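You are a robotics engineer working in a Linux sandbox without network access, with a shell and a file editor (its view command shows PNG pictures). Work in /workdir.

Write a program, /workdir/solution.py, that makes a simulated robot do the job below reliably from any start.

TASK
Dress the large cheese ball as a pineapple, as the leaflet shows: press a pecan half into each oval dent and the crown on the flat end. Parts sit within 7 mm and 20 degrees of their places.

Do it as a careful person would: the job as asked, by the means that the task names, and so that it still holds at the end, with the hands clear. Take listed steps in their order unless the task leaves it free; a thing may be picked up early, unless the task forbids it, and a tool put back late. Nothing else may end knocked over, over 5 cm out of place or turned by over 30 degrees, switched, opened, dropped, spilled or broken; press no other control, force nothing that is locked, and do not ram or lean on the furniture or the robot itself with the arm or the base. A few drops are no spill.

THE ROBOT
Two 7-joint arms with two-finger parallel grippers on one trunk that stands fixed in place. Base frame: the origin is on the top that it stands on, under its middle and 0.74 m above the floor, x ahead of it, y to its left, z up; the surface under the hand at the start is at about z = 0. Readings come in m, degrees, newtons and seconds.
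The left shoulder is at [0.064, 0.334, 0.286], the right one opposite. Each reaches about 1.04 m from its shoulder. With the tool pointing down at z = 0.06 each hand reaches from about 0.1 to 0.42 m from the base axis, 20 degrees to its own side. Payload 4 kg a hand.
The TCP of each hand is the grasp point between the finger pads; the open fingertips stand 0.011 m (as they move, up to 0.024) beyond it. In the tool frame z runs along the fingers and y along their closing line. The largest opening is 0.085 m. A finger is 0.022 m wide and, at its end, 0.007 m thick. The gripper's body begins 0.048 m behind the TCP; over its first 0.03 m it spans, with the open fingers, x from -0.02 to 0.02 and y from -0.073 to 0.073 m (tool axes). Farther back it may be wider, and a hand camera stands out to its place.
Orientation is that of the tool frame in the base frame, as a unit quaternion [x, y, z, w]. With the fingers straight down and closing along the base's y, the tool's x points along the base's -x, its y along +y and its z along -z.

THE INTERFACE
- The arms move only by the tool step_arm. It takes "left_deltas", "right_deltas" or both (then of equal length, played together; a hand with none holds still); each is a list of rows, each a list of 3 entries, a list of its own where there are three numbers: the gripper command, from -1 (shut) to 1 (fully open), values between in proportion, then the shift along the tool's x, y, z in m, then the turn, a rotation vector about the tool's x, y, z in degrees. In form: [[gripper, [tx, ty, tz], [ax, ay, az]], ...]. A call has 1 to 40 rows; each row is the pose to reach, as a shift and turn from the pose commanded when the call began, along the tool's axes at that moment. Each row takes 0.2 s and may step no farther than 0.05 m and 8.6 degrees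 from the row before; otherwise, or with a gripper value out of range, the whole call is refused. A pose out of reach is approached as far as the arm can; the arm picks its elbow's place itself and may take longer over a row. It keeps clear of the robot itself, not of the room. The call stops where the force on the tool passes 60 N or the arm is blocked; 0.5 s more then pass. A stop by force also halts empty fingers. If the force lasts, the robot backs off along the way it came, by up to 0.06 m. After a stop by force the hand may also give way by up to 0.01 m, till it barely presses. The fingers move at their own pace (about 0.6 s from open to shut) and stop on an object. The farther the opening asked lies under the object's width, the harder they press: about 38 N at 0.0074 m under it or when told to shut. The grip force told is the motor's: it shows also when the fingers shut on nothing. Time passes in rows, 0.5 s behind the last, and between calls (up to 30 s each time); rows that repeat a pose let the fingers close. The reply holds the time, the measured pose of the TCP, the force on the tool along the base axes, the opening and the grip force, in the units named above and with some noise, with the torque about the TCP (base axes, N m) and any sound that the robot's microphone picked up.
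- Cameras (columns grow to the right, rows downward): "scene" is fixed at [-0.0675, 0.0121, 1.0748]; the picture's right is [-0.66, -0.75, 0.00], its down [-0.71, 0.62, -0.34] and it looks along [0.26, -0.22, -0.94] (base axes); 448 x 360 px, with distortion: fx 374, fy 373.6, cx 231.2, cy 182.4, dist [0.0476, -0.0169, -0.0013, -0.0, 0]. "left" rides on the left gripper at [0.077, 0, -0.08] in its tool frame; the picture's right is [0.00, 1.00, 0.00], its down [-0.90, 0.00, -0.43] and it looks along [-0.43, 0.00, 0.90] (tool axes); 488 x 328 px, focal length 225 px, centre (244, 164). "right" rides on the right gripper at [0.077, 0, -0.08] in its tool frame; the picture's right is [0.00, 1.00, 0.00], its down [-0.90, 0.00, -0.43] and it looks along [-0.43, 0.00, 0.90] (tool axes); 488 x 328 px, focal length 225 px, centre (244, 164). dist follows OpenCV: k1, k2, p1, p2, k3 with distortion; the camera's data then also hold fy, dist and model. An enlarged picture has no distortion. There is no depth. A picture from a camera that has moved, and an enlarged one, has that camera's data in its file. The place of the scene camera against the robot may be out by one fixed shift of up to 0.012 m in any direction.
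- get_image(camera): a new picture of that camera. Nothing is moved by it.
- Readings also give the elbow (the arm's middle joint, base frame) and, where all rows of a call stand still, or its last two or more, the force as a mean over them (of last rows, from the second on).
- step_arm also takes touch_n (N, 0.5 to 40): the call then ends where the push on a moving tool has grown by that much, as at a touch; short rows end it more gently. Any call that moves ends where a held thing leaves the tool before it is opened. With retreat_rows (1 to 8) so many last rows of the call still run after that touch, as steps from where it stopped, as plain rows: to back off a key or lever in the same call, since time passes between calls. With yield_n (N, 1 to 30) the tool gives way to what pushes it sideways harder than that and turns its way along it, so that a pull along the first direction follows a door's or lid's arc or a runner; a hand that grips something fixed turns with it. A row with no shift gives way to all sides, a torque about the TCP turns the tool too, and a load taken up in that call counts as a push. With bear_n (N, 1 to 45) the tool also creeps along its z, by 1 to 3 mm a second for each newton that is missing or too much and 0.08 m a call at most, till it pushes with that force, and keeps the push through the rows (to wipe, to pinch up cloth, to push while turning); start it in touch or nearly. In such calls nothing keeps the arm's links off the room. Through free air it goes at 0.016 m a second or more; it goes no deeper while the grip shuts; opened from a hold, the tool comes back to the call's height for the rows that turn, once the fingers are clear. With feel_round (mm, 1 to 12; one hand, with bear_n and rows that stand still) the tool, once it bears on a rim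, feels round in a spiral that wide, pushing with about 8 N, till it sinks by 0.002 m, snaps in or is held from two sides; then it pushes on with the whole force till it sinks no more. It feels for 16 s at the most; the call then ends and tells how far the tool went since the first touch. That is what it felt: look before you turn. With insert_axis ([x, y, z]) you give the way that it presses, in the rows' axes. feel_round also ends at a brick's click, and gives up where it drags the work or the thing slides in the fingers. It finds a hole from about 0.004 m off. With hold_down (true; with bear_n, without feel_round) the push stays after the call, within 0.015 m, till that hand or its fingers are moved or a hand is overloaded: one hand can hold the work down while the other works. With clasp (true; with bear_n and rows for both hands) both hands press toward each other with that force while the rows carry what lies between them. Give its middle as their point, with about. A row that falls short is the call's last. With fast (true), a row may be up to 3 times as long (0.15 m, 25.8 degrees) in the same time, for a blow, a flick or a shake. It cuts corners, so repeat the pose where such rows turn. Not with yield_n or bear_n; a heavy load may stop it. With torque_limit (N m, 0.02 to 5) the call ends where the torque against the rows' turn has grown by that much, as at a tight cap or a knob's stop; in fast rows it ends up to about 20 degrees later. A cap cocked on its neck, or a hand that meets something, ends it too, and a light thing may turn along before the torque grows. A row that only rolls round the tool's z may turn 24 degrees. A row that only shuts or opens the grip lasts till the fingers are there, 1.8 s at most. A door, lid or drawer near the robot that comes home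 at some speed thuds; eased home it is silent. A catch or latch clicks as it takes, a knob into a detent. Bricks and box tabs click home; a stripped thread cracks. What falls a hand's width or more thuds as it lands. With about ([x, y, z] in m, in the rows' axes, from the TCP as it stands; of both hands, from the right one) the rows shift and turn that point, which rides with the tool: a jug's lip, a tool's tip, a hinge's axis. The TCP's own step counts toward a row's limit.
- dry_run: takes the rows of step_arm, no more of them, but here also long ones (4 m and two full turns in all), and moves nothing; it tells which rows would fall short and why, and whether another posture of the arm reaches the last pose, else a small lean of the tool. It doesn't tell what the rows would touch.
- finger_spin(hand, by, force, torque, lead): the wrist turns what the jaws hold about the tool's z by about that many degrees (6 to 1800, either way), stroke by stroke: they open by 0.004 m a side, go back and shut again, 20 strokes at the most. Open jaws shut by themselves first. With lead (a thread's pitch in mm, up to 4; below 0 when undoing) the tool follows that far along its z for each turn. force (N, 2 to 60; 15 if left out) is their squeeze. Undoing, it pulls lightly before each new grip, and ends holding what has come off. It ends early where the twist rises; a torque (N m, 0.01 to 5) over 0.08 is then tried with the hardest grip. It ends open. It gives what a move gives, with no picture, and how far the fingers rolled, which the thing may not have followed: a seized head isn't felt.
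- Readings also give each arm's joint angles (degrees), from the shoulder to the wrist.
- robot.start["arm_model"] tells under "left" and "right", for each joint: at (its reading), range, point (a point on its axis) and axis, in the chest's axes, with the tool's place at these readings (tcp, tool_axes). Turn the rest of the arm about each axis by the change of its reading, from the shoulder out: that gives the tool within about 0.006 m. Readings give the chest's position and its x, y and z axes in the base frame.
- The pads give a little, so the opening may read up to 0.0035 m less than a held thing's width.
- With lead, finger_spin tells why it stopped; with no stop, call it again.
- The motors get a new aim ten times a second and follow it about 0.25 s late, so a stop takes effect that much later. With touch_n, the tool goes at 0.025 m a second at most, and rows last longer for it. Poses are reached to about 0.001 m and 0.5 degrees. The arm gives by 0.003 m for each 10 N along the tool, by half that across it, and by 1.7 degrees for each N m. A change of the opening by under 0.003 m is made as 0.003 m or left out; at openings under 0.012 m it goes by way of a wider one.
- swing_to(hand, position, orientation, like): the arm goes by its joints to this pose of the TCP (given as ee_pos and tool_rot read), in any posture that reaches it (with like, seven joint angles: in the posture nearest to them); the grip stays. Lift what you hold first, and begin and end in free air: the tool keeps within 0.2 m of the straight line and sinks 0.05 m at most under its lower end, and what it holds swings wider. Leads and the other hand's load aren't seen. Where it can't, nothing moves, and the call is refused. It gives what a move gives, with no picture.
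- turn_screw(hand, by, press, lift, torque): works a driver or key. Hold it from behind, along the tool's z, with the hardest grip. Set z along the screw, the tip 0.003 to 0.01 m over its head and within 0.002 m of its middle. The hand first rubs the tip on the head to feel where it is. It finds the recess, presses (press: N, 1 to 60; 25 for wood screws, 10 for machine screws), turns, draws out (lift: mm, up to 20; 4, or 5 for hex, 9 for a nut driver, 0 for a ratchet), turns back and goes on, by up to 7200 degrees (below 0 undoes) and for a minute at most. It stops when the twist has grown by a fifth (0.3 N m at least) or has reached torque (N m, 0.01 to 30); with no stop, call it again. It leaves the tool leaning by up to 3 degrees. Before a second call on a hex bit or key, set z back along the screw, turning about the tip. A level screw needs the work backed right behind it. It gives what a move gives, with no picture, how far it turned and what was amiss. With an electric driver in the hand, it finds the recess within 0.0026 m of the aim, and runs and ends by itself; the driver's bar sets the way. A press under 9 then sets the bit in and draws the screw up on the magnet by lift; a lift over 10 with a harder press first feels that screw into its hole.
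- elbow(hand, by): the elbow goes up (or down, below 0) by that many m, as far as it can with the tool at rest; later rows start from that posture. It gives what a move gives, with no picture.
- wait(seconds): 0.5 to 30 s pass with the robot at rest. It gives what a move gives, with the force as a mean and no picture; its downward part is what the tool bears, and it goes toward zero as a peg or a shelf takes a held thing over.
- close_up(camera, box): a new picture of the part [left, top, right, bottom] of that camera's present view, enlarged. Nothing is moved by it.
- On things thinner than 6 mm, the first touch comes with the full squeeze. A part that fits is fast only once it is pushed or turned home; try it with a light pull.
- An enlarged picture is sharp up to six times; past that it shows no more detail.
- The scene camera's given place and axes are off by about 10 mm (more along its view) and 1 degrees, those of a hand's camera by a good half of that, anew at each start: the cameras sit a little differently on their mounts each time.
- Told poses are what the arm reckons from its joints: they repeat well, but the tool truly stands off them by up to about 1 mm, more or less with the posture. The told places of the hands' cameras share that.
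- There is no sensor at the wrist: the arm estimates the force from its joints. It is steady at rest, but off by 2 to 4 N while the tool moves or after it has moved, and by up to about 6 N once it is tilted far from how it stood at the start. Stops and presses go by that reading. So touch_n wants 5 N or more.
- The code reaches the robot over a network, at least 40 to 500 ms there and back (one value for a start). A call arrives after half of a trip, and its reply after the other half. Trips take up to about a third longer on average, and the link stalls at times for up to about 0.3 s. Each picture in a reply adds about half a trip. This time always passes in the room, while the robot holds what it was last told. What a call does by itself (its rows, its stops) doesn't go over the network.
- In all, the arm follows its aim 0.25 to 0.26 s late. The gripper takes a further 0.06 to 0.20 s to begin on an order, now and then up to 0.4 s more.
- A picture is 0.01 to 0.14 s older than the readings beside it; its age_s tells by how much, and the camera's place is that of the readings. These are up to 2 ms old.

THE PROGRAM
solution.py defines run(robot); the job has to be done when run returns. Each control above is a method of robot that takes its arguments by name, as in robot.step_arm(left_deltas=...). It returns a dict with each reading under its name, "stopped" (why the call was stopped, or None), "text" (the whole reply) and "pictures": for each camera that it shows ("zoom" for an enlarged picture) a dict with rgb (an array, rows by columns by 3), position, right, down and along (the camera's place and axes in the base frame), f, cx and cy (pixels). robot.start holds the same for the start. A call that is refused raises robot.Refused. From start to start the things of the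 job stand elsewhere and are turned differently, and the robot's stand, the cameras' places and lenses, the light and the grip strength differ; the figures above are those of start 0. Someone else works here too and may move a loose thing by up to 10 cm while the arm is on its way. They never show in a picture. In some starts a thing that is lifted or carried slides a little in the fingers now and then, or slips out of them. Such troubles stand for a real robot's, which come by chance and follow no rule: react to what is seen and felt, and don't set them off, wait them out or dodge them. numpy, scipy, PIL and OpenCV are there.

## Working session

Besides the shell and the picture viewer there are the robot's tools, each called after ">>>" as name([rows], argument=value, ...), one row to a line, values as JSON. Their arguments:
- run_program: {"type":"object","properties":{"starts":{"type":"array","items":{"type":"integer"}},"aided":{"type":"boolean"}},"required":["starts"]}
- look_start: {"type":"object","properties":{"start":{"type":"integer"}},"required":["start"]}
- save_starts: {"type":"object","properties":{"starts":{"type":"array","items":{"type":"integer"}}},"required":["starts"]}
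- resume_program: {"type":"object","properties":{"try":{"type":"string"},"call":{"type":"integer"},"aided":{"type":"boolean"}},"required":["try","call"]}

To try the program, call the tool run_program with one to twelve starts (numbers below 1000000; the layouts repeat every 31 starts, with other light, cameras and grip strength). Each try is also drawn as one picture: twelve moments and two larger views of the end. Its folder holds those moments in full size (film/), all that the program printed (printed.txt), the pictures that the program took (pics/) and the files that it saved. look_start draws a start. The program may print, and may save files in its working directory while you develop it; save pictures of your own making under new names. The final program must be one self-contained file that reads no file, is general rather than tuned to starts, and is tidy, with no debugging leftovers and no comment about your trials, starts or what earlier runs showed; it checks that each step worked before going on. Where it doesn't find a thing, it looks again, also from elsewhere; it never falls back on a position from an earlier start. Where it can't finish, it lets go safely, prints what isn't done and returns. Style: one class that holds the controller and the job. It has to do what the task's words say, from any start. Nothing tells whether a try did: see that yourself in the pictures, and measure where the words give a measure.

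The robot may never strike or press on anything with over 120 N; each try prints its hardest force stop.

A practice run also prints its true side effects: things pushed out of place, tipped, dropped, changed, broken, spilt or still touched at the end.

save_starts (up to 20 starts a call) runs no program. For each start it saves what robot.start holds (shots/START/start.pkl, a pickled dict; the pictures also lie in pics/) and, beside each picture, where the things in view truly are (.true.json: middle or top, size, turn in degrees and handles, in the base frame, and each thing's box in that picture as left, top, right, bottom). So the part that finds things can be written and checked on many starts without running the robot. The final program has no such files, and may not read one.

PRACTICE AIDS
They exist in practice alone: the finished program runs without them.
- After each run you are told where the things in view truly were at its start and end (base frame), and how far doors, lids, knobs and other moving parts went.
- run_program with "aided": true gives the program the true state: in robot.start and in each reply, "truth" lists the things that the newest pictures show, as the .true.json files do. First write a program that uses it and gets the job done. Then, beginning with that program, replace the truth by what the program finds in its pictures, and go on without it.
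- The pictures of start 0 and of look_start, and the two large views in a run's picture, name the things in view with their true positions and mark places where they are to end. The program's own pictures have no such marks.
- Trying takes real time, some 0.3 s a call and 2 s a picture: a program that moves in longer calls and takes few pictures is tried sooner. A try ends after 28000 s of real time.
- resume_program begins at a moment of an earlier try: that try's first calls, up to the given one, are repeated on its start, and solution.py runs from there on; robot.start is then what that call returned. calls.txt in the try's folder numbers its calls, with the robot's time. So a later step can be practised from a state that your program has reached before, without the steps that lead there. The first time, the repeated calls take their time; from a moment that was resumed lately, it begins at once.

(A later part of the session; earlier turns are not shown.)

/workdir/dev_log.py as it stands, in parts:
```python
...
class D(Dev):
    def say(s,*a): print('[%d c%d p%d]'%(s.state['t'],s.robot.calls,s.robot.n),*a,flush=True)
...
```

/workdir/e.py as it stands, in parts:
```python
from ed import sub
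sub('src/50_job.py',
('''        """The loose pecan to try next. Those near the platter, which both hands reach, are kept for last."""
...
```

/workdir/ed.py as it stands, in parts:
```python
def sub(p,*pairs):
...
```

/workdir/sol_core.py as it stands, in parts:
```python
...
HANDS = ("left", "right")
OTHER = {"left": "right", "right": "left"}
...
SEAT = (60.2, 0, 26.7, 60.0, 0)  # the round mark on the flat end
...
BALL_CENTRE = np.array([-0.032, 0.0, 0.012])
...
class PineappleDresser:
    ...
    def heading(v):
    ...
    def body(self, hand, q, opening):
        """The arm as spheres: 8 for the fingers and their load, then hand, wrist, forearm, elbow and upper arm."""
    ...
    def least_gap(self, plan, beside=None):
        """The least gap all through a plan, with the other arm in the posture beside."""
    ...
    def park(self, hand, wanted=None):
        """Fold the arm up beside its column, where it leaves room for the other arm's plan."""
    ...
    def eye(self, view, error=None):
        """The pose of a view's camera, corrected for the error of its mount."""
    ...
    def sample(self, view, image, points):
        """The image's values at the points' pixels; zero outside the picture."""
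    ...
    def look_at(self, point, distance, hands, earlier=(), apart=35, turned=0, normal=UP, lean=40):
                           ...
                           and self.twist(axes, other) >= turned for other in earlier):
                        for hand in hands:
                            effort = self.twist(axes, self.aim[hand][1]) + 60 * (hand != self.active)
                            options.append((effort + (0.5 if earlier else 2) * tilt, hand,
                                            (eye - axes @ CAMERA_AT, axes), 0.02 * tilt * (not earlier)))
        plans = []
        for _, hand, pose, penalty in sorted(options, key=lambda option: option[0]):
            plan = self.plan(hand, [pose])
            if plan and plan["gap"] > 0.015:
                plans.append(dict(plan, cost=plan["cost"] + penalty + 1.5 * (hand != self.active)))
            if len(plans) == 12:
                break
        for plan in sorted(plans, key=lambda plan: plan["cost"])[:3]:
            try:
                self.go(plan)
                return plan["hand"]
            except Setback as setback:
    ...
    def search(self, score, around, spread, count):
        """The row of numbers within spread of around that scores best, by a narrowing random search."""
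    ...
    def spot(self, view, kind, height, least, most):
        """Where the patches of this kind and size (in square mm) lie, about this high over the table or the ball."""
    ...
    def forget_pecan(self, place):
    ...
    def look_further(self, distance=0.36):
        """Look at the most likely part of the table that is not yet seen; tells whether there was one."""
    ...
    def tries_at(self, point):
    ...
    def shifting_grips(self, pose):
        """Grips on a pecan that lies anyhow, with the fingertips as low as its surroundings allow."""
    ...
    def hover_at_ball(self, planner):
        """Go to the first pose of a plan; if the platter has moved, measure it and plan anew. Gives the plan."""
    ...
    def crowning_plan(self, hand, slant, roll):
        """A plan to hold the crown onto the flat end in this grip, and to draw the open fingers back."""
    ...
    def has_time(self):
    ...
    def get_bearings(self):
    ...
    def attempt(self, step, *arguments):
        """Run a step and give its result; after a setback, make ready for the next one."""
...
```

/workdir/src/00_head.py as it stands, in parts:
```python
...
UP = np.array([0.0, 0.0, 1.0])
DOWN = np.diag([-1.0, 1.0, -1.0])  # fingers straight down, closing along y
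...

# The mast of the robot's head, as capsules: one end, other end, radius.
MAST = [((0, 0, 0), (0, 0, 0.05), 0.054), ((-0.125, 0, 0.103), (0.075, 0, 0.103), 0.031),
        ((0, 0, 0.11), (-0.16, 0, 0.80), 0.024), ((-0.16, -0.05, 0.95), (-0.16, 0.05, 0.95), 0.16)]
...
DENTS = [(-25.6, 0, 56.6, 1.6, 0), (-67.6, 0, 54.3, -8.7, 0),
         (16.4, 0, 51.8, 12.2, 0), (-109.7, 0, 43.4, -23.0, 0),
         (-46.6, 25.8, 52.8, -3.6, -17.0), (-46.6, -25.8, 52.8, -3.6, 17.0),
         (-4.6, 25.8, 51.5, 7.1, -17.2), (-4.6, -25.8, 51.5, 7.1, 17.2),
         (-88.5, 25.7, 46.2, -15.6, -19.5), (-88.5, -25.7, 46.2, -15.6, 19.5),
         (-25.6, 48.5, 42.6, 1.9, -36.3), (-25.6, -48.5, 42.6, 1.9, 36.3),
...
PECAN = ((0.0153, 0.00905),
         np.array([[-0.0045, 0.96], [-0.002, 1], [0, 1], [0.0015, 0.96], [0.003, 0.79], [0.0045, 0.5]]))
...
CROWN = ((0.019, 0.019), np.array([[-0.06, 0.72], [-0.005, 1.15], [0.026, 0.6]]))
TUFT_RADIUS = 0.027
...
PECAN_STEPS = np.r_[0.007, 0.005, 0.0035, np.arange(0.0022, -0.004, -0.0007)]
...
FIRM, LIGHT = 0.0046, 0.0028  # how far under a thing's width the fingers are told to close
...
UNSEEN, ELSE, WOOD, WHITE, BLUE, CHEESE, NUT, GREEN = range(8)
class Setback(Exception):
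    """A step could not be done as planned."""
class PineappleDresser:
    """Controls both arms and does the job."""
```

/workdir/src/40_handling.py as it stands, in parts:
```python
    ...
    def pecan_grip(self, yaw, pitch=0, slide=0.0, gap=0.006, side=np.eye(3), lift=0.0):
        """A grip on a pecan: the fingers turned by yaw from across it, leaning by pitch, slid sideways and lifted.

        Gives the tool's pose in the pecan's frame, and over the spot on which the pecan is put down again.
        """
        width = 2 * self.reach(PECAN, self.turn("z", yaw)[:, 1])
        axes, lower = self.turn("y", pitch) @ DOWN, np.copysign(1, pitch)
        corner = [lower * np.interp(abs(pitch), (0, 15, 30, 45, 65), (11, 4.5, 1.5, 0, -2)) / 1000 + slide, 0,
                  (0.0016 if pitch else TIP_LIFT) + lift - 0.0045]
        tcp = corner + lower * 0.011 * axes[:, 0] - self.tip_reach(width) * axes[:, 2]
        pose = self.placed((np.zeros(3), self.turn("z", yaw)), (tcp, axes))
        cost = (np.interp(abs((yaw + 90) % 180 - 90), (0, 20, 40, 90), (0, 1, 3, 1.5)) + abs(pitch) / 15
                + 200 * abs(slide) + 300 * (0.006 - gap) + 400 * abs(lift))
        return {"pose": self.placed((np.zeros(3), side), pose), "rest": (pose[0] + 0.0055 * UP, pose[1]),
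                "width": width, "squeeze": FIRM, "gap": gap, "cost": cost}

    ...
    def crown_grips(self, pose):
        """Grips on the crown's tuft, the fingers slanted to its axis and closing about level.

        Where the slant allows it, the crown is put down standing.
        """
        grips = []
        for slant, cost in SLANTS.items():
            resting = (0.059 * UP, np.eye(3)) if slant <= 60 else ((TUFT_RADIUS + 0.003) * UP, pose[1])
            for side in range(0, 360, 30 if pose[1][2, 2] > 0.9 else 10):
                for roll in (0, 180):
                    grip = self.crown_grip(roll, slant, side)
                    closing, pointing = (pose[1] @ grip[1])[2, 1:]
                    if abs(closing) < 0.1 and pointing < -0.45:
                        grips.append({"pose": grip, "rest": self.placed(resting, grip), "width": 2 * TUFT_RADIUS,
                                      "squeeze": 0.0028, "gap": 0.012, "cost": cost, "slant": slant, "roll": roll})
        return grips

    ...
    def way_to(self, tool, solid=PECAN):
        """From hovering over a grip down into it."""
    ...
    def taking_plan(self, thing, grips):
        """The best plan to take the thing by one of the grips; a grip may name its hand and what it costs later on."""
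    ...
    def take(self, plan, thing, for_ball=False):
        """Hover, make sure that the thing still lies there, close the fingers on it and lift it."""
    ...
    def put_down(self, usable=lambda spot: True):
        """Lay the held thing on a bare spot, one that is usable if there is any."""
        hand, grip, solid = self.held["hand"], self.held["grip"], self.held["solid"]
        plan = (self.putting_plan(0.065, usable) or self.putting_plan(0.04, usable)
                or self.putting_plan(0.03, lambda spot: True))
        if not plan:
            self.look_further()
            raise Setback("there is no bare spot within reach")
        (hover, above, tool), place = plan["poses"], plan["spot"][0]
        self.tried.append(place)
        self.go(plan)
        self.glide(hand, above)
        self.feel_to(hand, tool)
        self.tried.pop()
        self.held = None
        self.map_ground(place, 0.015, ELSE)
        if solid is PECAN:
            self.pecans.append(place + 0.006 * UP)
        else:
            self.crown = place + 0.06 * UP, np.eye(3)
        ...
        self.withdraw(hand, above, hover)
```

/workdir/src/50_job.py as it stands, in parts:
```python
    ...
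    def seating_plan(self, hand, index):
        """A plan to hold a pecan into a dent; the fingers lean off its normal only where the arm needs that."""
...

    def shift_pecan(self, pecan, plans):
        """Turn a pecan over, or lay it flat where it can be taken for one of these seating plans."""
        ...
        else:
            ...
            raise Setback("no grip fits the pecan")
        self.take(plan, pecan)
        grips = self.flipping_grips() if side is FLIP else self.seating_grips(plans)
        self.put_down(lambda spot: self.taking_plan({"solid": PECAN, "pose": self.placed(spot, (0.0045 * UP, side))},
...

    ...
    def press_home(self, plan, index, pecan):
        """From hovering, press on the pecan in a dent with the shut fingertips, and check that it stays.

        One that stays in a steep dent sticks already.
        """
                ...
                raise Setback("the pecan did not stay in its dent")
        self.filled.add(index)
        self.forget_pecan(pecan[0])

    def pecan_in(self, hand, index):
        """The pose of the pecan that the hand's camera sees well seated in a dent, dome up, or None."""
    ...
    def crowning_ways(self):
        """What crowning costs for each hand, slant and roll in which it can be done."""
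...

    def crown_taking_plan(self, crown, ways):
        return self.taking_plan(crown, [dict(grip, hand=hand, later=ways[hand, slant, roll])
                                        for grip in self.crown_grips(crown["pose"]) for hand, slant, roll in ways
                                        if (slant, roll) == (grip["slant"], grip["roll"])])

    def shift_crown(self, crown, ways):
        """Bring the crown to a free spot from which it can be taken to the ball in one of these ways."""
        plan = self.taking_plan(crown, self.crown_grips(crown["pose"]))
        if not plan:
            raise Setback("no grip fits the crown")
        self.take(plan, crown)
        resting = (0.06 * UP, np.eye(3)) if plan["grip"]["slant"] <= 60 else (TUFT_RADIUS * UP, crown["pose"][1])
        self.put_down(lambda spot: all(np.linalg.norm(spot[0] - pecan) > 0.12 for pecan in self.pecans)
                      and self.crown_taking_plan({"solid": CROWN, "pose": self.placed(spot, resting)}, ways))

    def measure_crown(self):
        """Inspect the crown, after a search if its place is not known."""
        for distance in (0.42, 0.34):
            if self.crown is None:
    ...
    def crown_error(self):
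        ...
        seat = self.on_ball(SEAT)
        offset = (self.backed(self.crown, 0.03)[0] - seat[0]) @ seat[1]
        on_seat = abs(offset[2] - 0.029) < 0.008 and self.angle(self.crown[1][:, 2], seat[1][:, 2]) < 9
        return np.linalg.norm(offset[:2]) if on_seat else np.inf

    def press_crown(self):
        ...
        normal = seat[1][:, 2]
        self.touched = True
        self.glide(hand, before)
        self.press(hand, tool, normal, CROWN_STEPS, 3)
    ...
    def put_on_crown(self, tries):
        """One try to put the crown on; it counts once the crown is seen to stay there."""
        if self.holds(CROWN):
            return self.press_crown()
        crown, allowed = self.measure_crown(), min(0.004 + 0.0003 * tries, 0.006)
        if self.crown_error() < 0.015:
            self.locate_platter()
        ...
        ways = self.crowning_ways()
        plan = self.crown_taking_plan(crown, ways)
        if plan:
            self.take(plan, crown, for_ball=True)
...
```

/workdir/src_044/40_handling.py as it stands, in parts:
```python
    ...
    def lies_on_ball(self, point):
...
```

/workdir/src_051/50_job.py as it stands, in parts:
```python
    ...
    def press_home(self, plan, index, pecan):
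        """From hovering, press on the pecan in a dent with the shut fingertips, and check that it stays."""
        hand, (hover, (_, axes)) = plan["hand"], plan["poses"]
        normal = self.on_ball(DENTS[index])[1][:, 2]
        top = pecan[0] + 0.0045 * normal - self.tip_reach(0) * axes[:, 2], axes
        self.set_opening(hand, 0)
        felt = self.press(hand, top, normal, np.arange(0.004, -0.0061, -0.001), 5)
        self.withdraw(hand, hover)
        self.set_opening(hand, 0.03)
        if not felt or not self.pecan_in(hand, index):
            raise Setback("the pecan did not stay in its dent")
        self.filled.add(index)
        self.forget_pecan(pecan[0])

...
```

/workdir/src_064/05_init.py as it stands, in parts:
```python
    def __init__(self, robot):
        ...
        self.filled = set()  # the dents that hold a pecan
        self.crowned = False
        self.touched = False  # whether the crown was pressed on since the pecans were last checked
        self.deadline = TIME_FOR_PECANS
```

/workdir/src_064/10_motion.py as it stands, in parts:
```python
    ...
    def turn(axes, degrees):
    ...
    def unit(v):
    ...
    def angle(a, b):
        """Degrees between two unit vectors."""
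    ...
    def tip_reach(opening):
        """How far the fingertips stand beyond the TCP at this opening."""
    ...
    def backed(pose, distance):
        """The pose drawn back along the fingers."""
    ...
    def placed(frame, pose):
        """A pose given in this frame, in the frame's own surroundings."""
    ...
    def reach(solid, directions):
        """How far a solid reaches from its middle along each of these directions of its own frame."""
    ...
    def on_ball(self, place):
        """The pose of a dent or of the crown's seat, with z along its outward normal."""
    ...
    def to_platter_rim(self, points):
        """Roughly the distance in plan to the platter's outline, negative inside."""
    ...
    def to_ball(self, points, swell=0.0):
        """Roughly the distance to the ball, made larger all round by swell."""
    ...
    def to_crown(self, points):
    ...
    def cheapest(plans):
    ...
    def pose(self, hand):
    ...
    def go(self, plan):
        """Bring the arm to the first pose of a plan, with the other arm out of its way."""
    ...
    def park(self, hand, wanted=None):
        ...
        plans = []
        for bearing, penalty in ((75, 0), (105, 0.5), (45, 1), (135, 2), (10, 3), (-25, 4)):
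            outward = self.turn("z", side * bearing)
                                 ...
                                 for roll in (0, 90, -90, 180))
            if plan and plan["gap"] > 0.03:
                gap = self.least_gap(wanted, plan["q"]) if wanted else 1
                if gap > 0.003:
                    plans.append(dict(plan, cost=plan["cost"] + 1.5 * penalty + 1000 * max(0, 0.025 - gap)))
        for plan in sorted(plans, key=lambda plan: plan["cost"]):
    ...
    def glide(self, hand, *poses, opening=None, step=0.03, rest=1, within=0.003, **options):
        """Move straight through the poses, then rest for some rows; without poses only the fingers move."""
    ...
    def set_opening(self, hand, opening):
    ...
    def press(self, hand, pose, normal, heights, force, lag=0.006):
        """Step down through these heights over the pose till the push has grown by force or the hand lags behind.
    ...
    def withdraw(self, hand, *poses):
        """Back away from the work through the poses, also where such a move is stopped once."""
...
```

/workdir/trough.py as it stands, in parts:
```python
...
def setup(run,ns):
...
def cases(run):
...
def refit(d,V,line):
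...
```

```bash
cd /workdir; cp -r src src_065; cat > e66.py <<'EOF'
from ed import sub
sub('src/50_job.py',
(('''        """From hovering, press on the pecan in a dent with the shut fingertips, and check that it stays.

        One that''','''        self.filled.add(index)'''),
'''        """From hovering, press on the pecan in a dent with the shut fingertips, and check that it stays."""
        hand, (hover, _, (_, axes)) = plan["hand"], plan["poses"]
        normal = self.on_ball(DENTS[index])[1][:, 2]
        top = pecan[0] + 0.0045 * normal - self.tip_reach(0) * axes[:, 2], axes
        self.set_opening(hand, 0)
        felt = self.press(hand, top, normal, PECAN_STEPS[1:], 4, 0.0025)
        self.glide(hand, (self.aim[hand][0] + 0.008 * normal, axes), step=0.002, rest=0, within=0.012)
        self.withdraw(hand, hover)
        self.set_opening(hand, 0.03)
        if not felt or not self.pecan_in(hand, index):
            raise Setback("the pecan did not stay in its dent")
'''),
(('''        if not plan:
            if self.to_crown(pose[0]''','''        self.take(plan, pecan)
        grips ='''),
'''        if not plan:
            return self.free_pecan(pecan)
'''),
('''    def shift_pecan(self, pecan, plans):''',
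'''    def drag_pecan(self, pecan):
        """Draw a pecan along the foot of the ball with the shut fingertips, away from what lies against it."""
        place, axes = pecan["pose"]
        out = self.unit(self.outward(place) * [1, 1, 0])

        def hindrance(way):
            ahead = place + np.linspace(0.018, 0.04, 12)[:, None] * way
            nuts = np.mean([self.sample(view, view["kinds"], ahead) == NUT for view in pecan["views"]])
            return nuts - 0.1 * way @ self.platter[1][:, 0] + self.random.uniform(0, 0.15 * self.tries_at(place))

        way = min(np.cross(UP, out), np.cross(out, UP), key=hindrance)
        start = place + self.reach(PECAN, UP @ axes) * UP + max(0, 0.0165 - self.to_ball(place)) * out
        end = start + 0.025 * way
        end += max(-0.004, self.to_ball(start) - self.to_ball(end)) * out
        plans = []
        for hand, side, lean in product(self.hands, (1, -1), (0, 0.25)):
            pointing = -self.unit(UP + lean * out)
            tool = np.c_[np.cross(side * way, pointing), side * way, pointing]
            first, last = (self.backed((point, tool), self.tip_reach(0)) for point in (start, end))
            plans.append(self.plan(hand, self.way_to(first) + self.way_to(last)[::-1], 0))
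        plan = self.cheapest(plans)
        if not plan:
            raise Setback("the pecan is out of reach")
        hand, (_, above, first, _, *away) = plan["hand"], plan["poses"]
        self.set_opening(hand, 0)
        self.go(plan)
        self.glide(hand, above)
        self.press(hand, first, UP, PECAN_STEPS, 3, 0.002)
        self.glide(hand, (self.aim[hand][0] + end - start, first[1]), step=0.003, within=0.012)
        self.withdraw(hand, *away)
        self.set_opening(hand, 0.03)
        self.forget_pecan(place)
        self.pecans.append(place + end - start)

    def free_pecan(self, pecan):
        """Make room for the fingers at a pecan that no grip fits."""
        place = pecan["pose"][0]
        if self.to_crown(place + 0.05 * UP) < 0.06 and self.tries_at(place) > 3 * self.crowned:
            self.crowned = False
            self.shift_crown(self.measure_crown(), self.crowning_ways())
        elif self.to_platter_rim(place) < 0 and not self.lies_on_ball(place):
            self.drag_pecan(pecan)
        else:
            raise Setback("no grip fits the pecan")

    def shift_pecan(self, pecan, plans):'''),
(('''    def crown_taking_plan(''','''    def measure_crown('''),
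'''    def crown_taking_plan(self, crown, ways):
        """A plan to take the crown for one of these ways; lightly, since it sticks best where it can align itself."""
        return self.taking_plan(crown, [dict(grip, hand=hand, later=ways[hand, slant, roll], squeeze=LIGHT)
                                        for grip in self.crown_grips(crown["pose"]) for hand, slant, roll in ways
                                        if (slant, roll) == (grip["slant"], grip["roll"])])

    def shift_crown(self, crown, ways):
        """Bring the crown to a free spot from which it can be taken to the ball in one of these ways."""
        plan = self.taking_plan(crown, self.crown_grips(crown["pose"]))
        if not plan:
            raise Setback("no grip fits the crown")
        self.take(plan, crown)
        resting = (0.06 * UP, np.eye(3)) if plan["grip"]["slant"] <= 60 else (TUFT_RADIUS * UP, crown["pose"][1])
        self.put_down(lambda spot: all(np.linalg.norm(spot[0] - pecan) > 0.12 for pecan in self.pecans)
                      and self.crown_taking_plan({"solid": CROWN, "pose": self.placed(spot, resting)}, ways))
        self.crown_shifts += 1

'''),
(('''        offset = (self.backed(self.crown, 0.03)''','''        return np.linalg.norm(offset[:2])'''),
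'''        offset = (self.backed(self.crown, 0.012)[0] - seat[0]) @ seat[1]
        on_seat = abs(offset[2] - 0.047) < 0.008 and self.angle(self.crown[1][:, 2], seat[1][:, 2]) < 15
'''),
('''        self.touched = True
''','''        self.touched, self.crown_shifts = True, 0
'''),
('min(0.004 + 0.0003 * tries, 0.006)','min(0.005 + 0.0002 * tries, 0.006)'),
('''        """One try to put the crown on; it counts once the crown is seen to stay there."""
''','''        """One try to put the crown on; it counts once the crown is seen to stay there.

        A crown that has fallen or sits askew is first stood on the table, where it can be measured and gripped well.
        """
'''),
('''        plan = self.crown_taking_plan(crown, ways)
        if plan:''','''        plan = (crown["flat"] or self.crown_shifts > 1) and self.crown_taking_plan(crown, ways)
        if plan:'''),
)
sub('src/40_handling.py',('"squeeze": 0.0028,','"squeeze": FIRM,'))
sub('src/05_init.py',('''        self.crowned = False
''','''        self.crowned = False
        self.crown_shifts = 0  # how often the crown was put on the table since it was last pressed on
'''))
sub('src/10_motion.py',
(('''        for bearing, penalty in ((75''','''            if plan and plan["gap"] > 0.03'''),
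'''        for (bearing, penalty), radius in product(PARKING.items(), (0.28, 0.45)):
            outward = self.turn("z", side * bearing)
            position = shoulder + outward @ [radius, 0, 0.07]
            plan = self.cheapest(self.plan(hand, [(position, outward @ self.turn("z", roll) @ DOWN)])
                                 for roll in (0, 90, -90, 180))
'''),
('''plans.append(dict(plan, cost=plan["cost"] + 1.5 * penalty + 1000 * max(0, 0.025 - gap)))''',
'''plans.append(dict(plan, cost=plan["cost"] + penalty + 15 * radius + 1000 * max(0, 0.025 - gap)))'''))
sub('src/00_head.py',('''
# The mast of''','''PARKING = {75: 0, 105: 0.75, 45: 1.5, 135: 3, 10: 4.5, -25: 6}  # its bearings from its shoulder, with their cost

# The mast of'''),
('''does the job."""

''','''does the job."""
'''))
EOF
python3 e66.py; ./mk.sh dev5.py; sed -n 92,101p runs/060_start29/log.txt | cut -c1-200; tail -3 src/00_head.py; head -3 src/05_init.py
```

```text
[551 c378 p85]    in 6 True err [-0.1  0.3  0. ] yaw 1 mis 0.20 gr 1.000 TRUE err [ 0.  1. -0.] yaw 0 tilt -1
[551 c378 p85] === dent 7
[551 c378 p85] inspect pecan [ 0.401 -0.203  0.008] hints 7
[556 c383 p88]    -> [ 0.406  -0.2125  0.0045] yaw 10 tilt 0 flat True mis 0.21 [1, 1] true ([0.406, -0.213, 0.005], 9.0, 0)
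[556 c383 p88] take left cost 0.0 gap 0.0060 w 0.0181 tilt 0 clear 0.032 
[558 c384 p88] park right
    lifted dev [-0.3 -0.5 -0.2] F [-0.1  0.6 -0.5] w 0.0168 gf 11.8 
[579 c394 p89] park right
Setback: nowhere to park the right arm.
recover dev [-0.3 -0.5 -0.2] F [-0.1  0.6 -0.5] w 0.0168 gf 11.8 

class PineappleDresser:
    """Controls both arms and does the job."""

    def __init__(self, robot):
        self.robot = robot
```

```bash
cd /workdir; cat > e67.py <<'EOF'
from ed import sub
sub('src/50_job.py',
('''        if self.to_crown(place + 0.05 * UP) < 0.06 and self.tries_at(place) > 3 * self.crowned:''',
'''        fallen = self.to_platter_rim(place) < 0 and not self.lies_on_ball(place)
        if self.to_crown(place + 0.05 * UP) < 0.1 and self.tries_at(place) > 3 * self.crowned + fallen:'''),
('''        elif self.to_platter_rim(place) < 0 and not self.lies_on_ball(place):''','''        elif fallen:'''),
('''            return nuts - 0.1 * way @ self.platter[1][:, 0] + self.random.uniform(0, 0.15 * self.tries_at(place))''',
'''            widening = way @ (place - self.platter[0] - self.platter[1] @ BALL_CENTRE)
            return nuts - 2 * widening + self.random.uniform(0, 0.1 * self.tries_at(place))'''))
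EOF
python3 e67.py; ./mk.sh dev5.py; cat > t68.py <<'EOF'
from trough import *
d,V=setup('060_start29',[89])
print(d.platter[0],d.heading(d.platter[1][:,0]))
for h in HANDS: d.aim[h]=d.pose(h)
d.travel=lambda h,w,p: print('travel',h,len(w),p[0].round(2))
d.filled=set(range(7))
for i in range(14):
  for h in HANDS:
    p=d.seating_plan(h,i)
    if p:
        try: print(i,h,'aw %.1f'%p['awkward'],end=' '); d.park(OTHER[h],p)
        except Setback as e: print(e)
EOF
time python3 t68.py
```

```text
[ 0.26785206 -0.22264695  0.        ] -91.15687964785654
0 left aw 0.0 travel right 1 [ 0.13 -0.61  0.36]
0 right aw 0.0 travel left 2 [0.14 0.61 0.36]
1 left aw 0.0 travel right 1 [ 0.13 -0.61  0.36]
1 right aw 0.0 travel left 2 [0.14 0.61 0.36]
2 left aw 0.0 travel right 1 [ 0.13 -0.61  0.36]
2 right aw 1.6 travel left 2 [0.14 0.61 0.36]
3 left aw 0.0 travel right 1 [ 0.13 -0.61  0.36]
3 right aw 0.0 travel left 2 [0.14 0.61 0.36]
4 left aw 0.0 travel right 1 [ 0.13 -0.61  0.36]
4 right aw 0.0 travel left 3 [0.14 0.61 0.36]
5 left aw 0.0 travel right 1 [ 0.13 -0.61  0.36]
5 right aw 1.2 travel left 2 [0.14 0.61 0.36]
6 left aw 0.0 travel right 1 [ 0.13 -0.61  0.36]
6 right aw 0.0 travel left 2 [0.14 0.61 0.36]
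7 left aw 0.0 nowhere to park the right arm
8 left aw 0.0 travel right 1 [ 0.13 -0.61  0.36]
8 right aw 0.0 travel left 2 [0.14 0.61 0.36]
9 left aw 0.0 travel right 1 [ 0.13 -0.61  0.36]
9 right aw 0.0 travel left 2 [0.14 0.61 0.36]
10 left aw 0.6 travel right 1 [ 0.13 -0.61  0.36]
10 right aw 0.0 travel left 2 [0.14 0.61 0.36]
11 left aw 0.5 travel right 1 [ 0.13 -0.61  0.36]
12 left aw 0.0 travel right 1 [ 0.13 -0.61  0.36]
12 right aw 0.0 travel left 2 [0.14 0.61 0.36]
13 left aw 0.0 travel right 1 [ 0.13 -0.61  0.36]
13 right aw 1.0 travel left 2 [0.14 0.61 0.36]
real	0m9.517s
user	0m9.511s
sys	0m0.060s
```

```bash
cd /workdir; cat > t68.py <<'EOF'
from trough import *
d,V=setup('060_start29',[89])
for h in HANDS: d.aim[h]=d.pose(h)
d.filled=set(range(7))
w=d.seating_plan('left',7); print(w['gap'],np.degrees(w['q']).round())
hand='right'; side=-1; shoulder=d.chain[hand]['point'][1]; print(shoulder)
c,r=d.body('left',w['q'][None],.022)
for (bearing,pen),radius in product(PARKING.items(),(.28,.45,.55)):
    outward=d.turn('z',side*bearing); position=shoulder+outward@[radius,0,.07]
    plan=d.cheapest(d.plan(hand,[(position,outward@d.turn('z',roll)@DOWN)]) for roll in (0,90,-90,180))
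    if plan:
        o,s=d.body(hand,plan['q'][None],.085); G=np.linalg.norm(c[0][:,None]-o[0],axis=-1)-r[:,None]-s; i,j=np.unravel_index(G.argmin(),G.shape)
        print(bearing,radius,'%.3f'%plan['gap'],'%.3f'%d.least_gap(w,plan['q']),np.degrees(plan['q']).round(),i,j,c[0][i].round(2),o[0][j].round(2),'%.3f'%G.min())
    else: print(bearing,radius,None)
EOF
time python3 t68.py
```

```text
0.01880561157862412 [ 60.  59. -53.  67.  59.  86. 158.]
[ 0.0614 -0.3351  0.2859]
75 0.28 0.157 -0.001 [-35.  -6.  37. 102.   3.  83. -94.] 20 32 [ 0.12 -0.25  0.42] [ 0.04 -0.33  0.44] 0.013
75 0.45 0.025 0.015 [-59.  20.  25.  74.  -8.  88. -82.] 20 33 [ 0.12 -0.25  0.42] [ 0.07 -0.36  0.38] 0.030
75 0.55 None
105 0.28 0.156 -0.002 [-45.  -9.  52. 102.   7.  83. -99.] 20 32 [ 0.12 -0.25  0.42] [ 0.04 -0.32  0.44] 0.011
105 0.45 0.024 0.019 [-67.  27.  63.  75. -24.  92. -68.] 20 33 [ 0.12 -0.25  0.42] [ 0.07 -0.38  0.38] 0.044
105 0.55 None
45 0.28 0.157 0.000 [-21.  -5.  23. 102.   2.  83. -92.] 20 33 [ 0.12 -0.25  0.42] [ 0.05 -0.33  0.39] 0.014
45 0.45 0.139 -0.002 [-29.  20.  25.  74.  -8.  87. -82.] 19 32 [ 0.15 -0.27  0.43] [ 0.11 -0.36  0.43] 0.010
45 0.55 0.059 0.007 [-33.  36.  29.  49. -17.  98. -80.] 19 32 [ 0.15 -0.27  0.43] [ 0.14 -0.39  0.41] 0.026
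135 0.28 0.060 -0.002 [ -49.  -19.   64.  103.   17.   86. -114.] 20 32 [ 0.12 -0.25  0.42] [ 0.02 -0.3   0.44] 0.012
135 0.45 None
135 0.55 None
10 0.28 0.157 0.001 [ -7.  -4.   4. 101.   0.  83. -89.] 20 33 [ 0.12 -0.25  0.42] [ 0.05 -0.33  0.39] 0.014
10 0.45 0.062 -0.021 [ -8.  19.   5.  74.  -2.  87. -88.] 19 32 [ 0.15 -0.27  0.43] [ 0.11 -0.34  0.43] -0.009
10 0.55 None
-25 0.28 0.157 0.002 [  0.  -4. -21. 101.  -2.  83. -86.] 20 33 [ 0.12 -0.25  0.42] [ 0.05 -0.34  0.39] 0.015
-25 0.45 0.112 -0.043 [ 24.  19.   0.  75.  -0.  87. -89.] 19 32 [ 0.15 -0.27  0.43] [ 0.11 -0.31  0.44] -0.031
-25 0.55 0.019 -0.065 [ 17.  35. -16.  50.   9.  96. -95.] 19 32 [ 0.15 -0.27  0.43] [ 0.15 -0.31  0.42] -0.052
real	0m0.902s
user	0m1.054s
sys	0m0.048s
```

```bash
cd /workdir; python3 - <<'EOF'
from ed import sub
sub('src/10_motion.py',('if plan and plan["gap"] > 0.03:','if plan and plan["gap"] > 0.015:'),('(0.28, 0.45)','(0.28, 0.44)'),
('''plans.append(dict(plan, cost=plan["cost"] + penalty + 15 * radius + 1000 * max(0, 0.025 - gap)))''',
'''tight = max(0, 0.025 - gap) + max(0, 0.03 - plan["gap"])
                    plans.append(dict(plan, cost=plan["cost"] + penalty + 15 * radius + 1000 * tight))'''))
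EOF
cat > dev18.py <<'EOF'
class E(D):
    ban=None; drop=False
    def take_note(s,view):
        super().take_note(view); s.filter()
    def filter(s):
        if s.ban is not None: s.pecans=[p for p in s.pecans if all(np.linalg.norm((p-b)[:2])>.022 for b in s.ban)]
    def choose_pecan(s,index,hands):
        if s.drop:
            s.pecans=[p for p in s.pecans if s.to_platter_rim(p)>0]
            while not s.pecans and s.look_further(): s.pecans=[p for p in s.pecans if s.to_platter_rim(p)>0]
            return min(s.pecans,key=lambda p:s.tries_at(p)+np.linalg.norm(p-s.platter[0]))
        if s.ban is not None and s.pecans and min(map(s.tries_at,s.pecans))<=5: return min(s.pecans,key=s.tries_at)
        return super().choose_pecan(index,hands)
    def seat_pecan(s,index):
        if not s.drop: return super().seat_pecan(index)
        hand=s.held['hand']; plan=s.hover_at_ball(lambda: s.seating_plan(hand,index)); hover,_,tool=plan['poses']
        A=s.on_ball(DENTS[index])[1]; r=s.rng
        s.glide(hand,(tool[0]+A@[s.shift+r.uniform(-.002,.002),-np.sign(A[2,1])*r.uniform(0,.004),.004],tool[1]))
        s.held=None; s.set_opening(hand,.032); s.withdraw(hand,hover); s.drop=False
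    def drag_pecan(s,p): s.say('DRAG'); super().drag_pecan(p); s.mon('dragged')
    def alltruth(s):
        T=[]
        for cam in ('scene',s.active,OTHER[s.active]):
            s.robot.get_image(camera=cam); T+=s.robot.truth or []
        return T
    def mon(s,tag):
        T=s.alltruth(); P={tuple(t['centre']):t for t in T if t['name']=='pecan half'}
        out=''
        for c,t in P.items():
            c=np.array(c)
            if s.to_platter_rim(c)<0:
                p=(c-s.platter[0])@s.platter[1]*1e3
                out+=' | %s yaw %d tilt %d'%(p.round(0),(t['yaw']-s.heading(s.platter[1][:,0])+90)%180-90,t['tilt'])
        s.say('MON',tag,out); return [np.array(c) for c in P]
    miss=False
    def press_crown(s):
        if not s.miss: return super().press_crown()
        hand,grip=s.held['hand'],s.held['grip']; s.miss=False
        _,before,tool,_,clear=s.hover_at_ball(lambda: s.crowning_plan(hand,grip['slant'],grip['roll']))['poses']; seat=s.on_ball(SEAT); n=seat[1][:,2]
        s.glide(hand,before,(tool[0]+.006*n,tool[1])); s.held,s.crown=None,(seat[0]+.059*n,seat[1]); s.crown_shifts=0
        s.glide(hand,opening=.07,rest=5,within=.012); s.withdraw(hand,before,clear); s.say('MISSED on purpose')
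    def shift_crown(s,c,w): s.say('SHIFT crown'); super().shift_crown(c,w)
def run(robot):
    so=sys.stdout; sys.stdout=open('log.txt','w'); t0=time.time(); s=E(robot); s.deadline=800
    s.rng=np.random.default_rng(int(abs(robot.start['left_ee_pos'][0])*1e5))
    try:
        s.get_bearings(); s.attempt(s.calibrate)
        for pair in s.rng.permutation([[10,12],[11,13]]):
            if s.state['t']>480: break
            s.ban=None
            for index,shift in zip(pair.tolist(),(-.004,.004)):
                s.drop=True; s.shift=shift
                for _ in range(6):
                    if s.drop: s.attempt(s.fill_dent,index)
            s.drop=False
            P=s.mon('dropped %s'%pair); keep=list(s.pecans)
            s.ban=[p for p in P+keep if s.to_platter_rim(p)>0]; s.filter(); t1=s.state['t']
            s.attempt(s.recover)
            for index in pair.tolist():
                for k in range(8):
                    if index not in s.filled and s.has_time(): s.attempt(s.fill_dent,index)
            s.say('EPISODE',pair,s.filled,'%.0f'%(s.state['t']-t1)); s.mon('end'); s.pecans+=keep; s.ban=None
            s.attempt(s.holds,None)
        s.deadline=1350
        while s.state['t']<1150:
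            s.miss=True; t1=s.state['t']
            if s.crowned:
                s.crowned=False; s.attempt(lambda: s.shift_crown(s.measure_crown(),s.crowning_ways()))
            for k in range(10):
                if not s.crowned and s.has_time(): s.attempt(s.put_on_crown,k)
            s.say('CROWNED',s.crowned,k,'%.0f'%(s.state['t']-t1)); s.mon('crown')
    except Exception: traceback.print_exc(file=sys.stdout); traceback.print_exc(file=so)
    s.say('end real',time.time()-t0,'cpu',time.process_time()); sys.stdout.close(); sys.stdout=so
EOF
./mk.sh dev18.py; cat > t69.py <<'EOF'
from trough import *
n=0
for run in sorted(os.path.basename(x) for x in glob.glob('runs/060_*')):
    seen=[]
    for a,b,line in cases(run):
        near=np.array([float(x) for x in re.search(r'-> \[(.*?)\]',line)[1].split()])
        if any(np.linalg.norm(near-s)<.004 for s in seen): continue
        seen.append(near)
        d,V=setup(run,range(a,b+1)); t=refit(d,V,line); p,R=t['pose']; loc=(p-d.platter[0])@d.platter[1]
        if d.to_platter_rim(p)>0 or d.taking_plan(t,d.shifting_grips(t['pose'])): continue
        def go(plan): print('   plan',plan['hand'],'%.3f'%plan['gap'],[((q[0]-d.platter[0])@d.platter[1]*1e3).round() for q in plan['poses'][2:4]]); raise Setback('ok')
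        d.go=go; d.set_opening=lambda *a:0
        print(run,a,(loc*1e3).round(1))
        try: d.drag_pecan(t)
        except Setback as e: print('  ',e)
EOF
timeout 500 python3 t69.py
```

```text
060_start24 468 [-24.1 -87.7  14.1]
   plan left 0.052 [array([-24., -93.,  45.]), array([-49., -93.,  45.])]
   ok
060_start24 483 [-61.9 -77.2  12.4]
   plan left 0.046 [array([-64., -88.,  40.]), array([-88., -82.,  40.])]
   ok
060_start24 532 [-21.7  80.5  12.7]
   plan right 0.034 [array([-22.,  84.,  41.]), array([ 3., 81., 41.])]
   ok
060_start24 592 [-61.6  76.4  12.6]
   plan left 0.040 [array([-62.,  82.,  41.]), array([-87.,  76.,  41.])]
   ok
```

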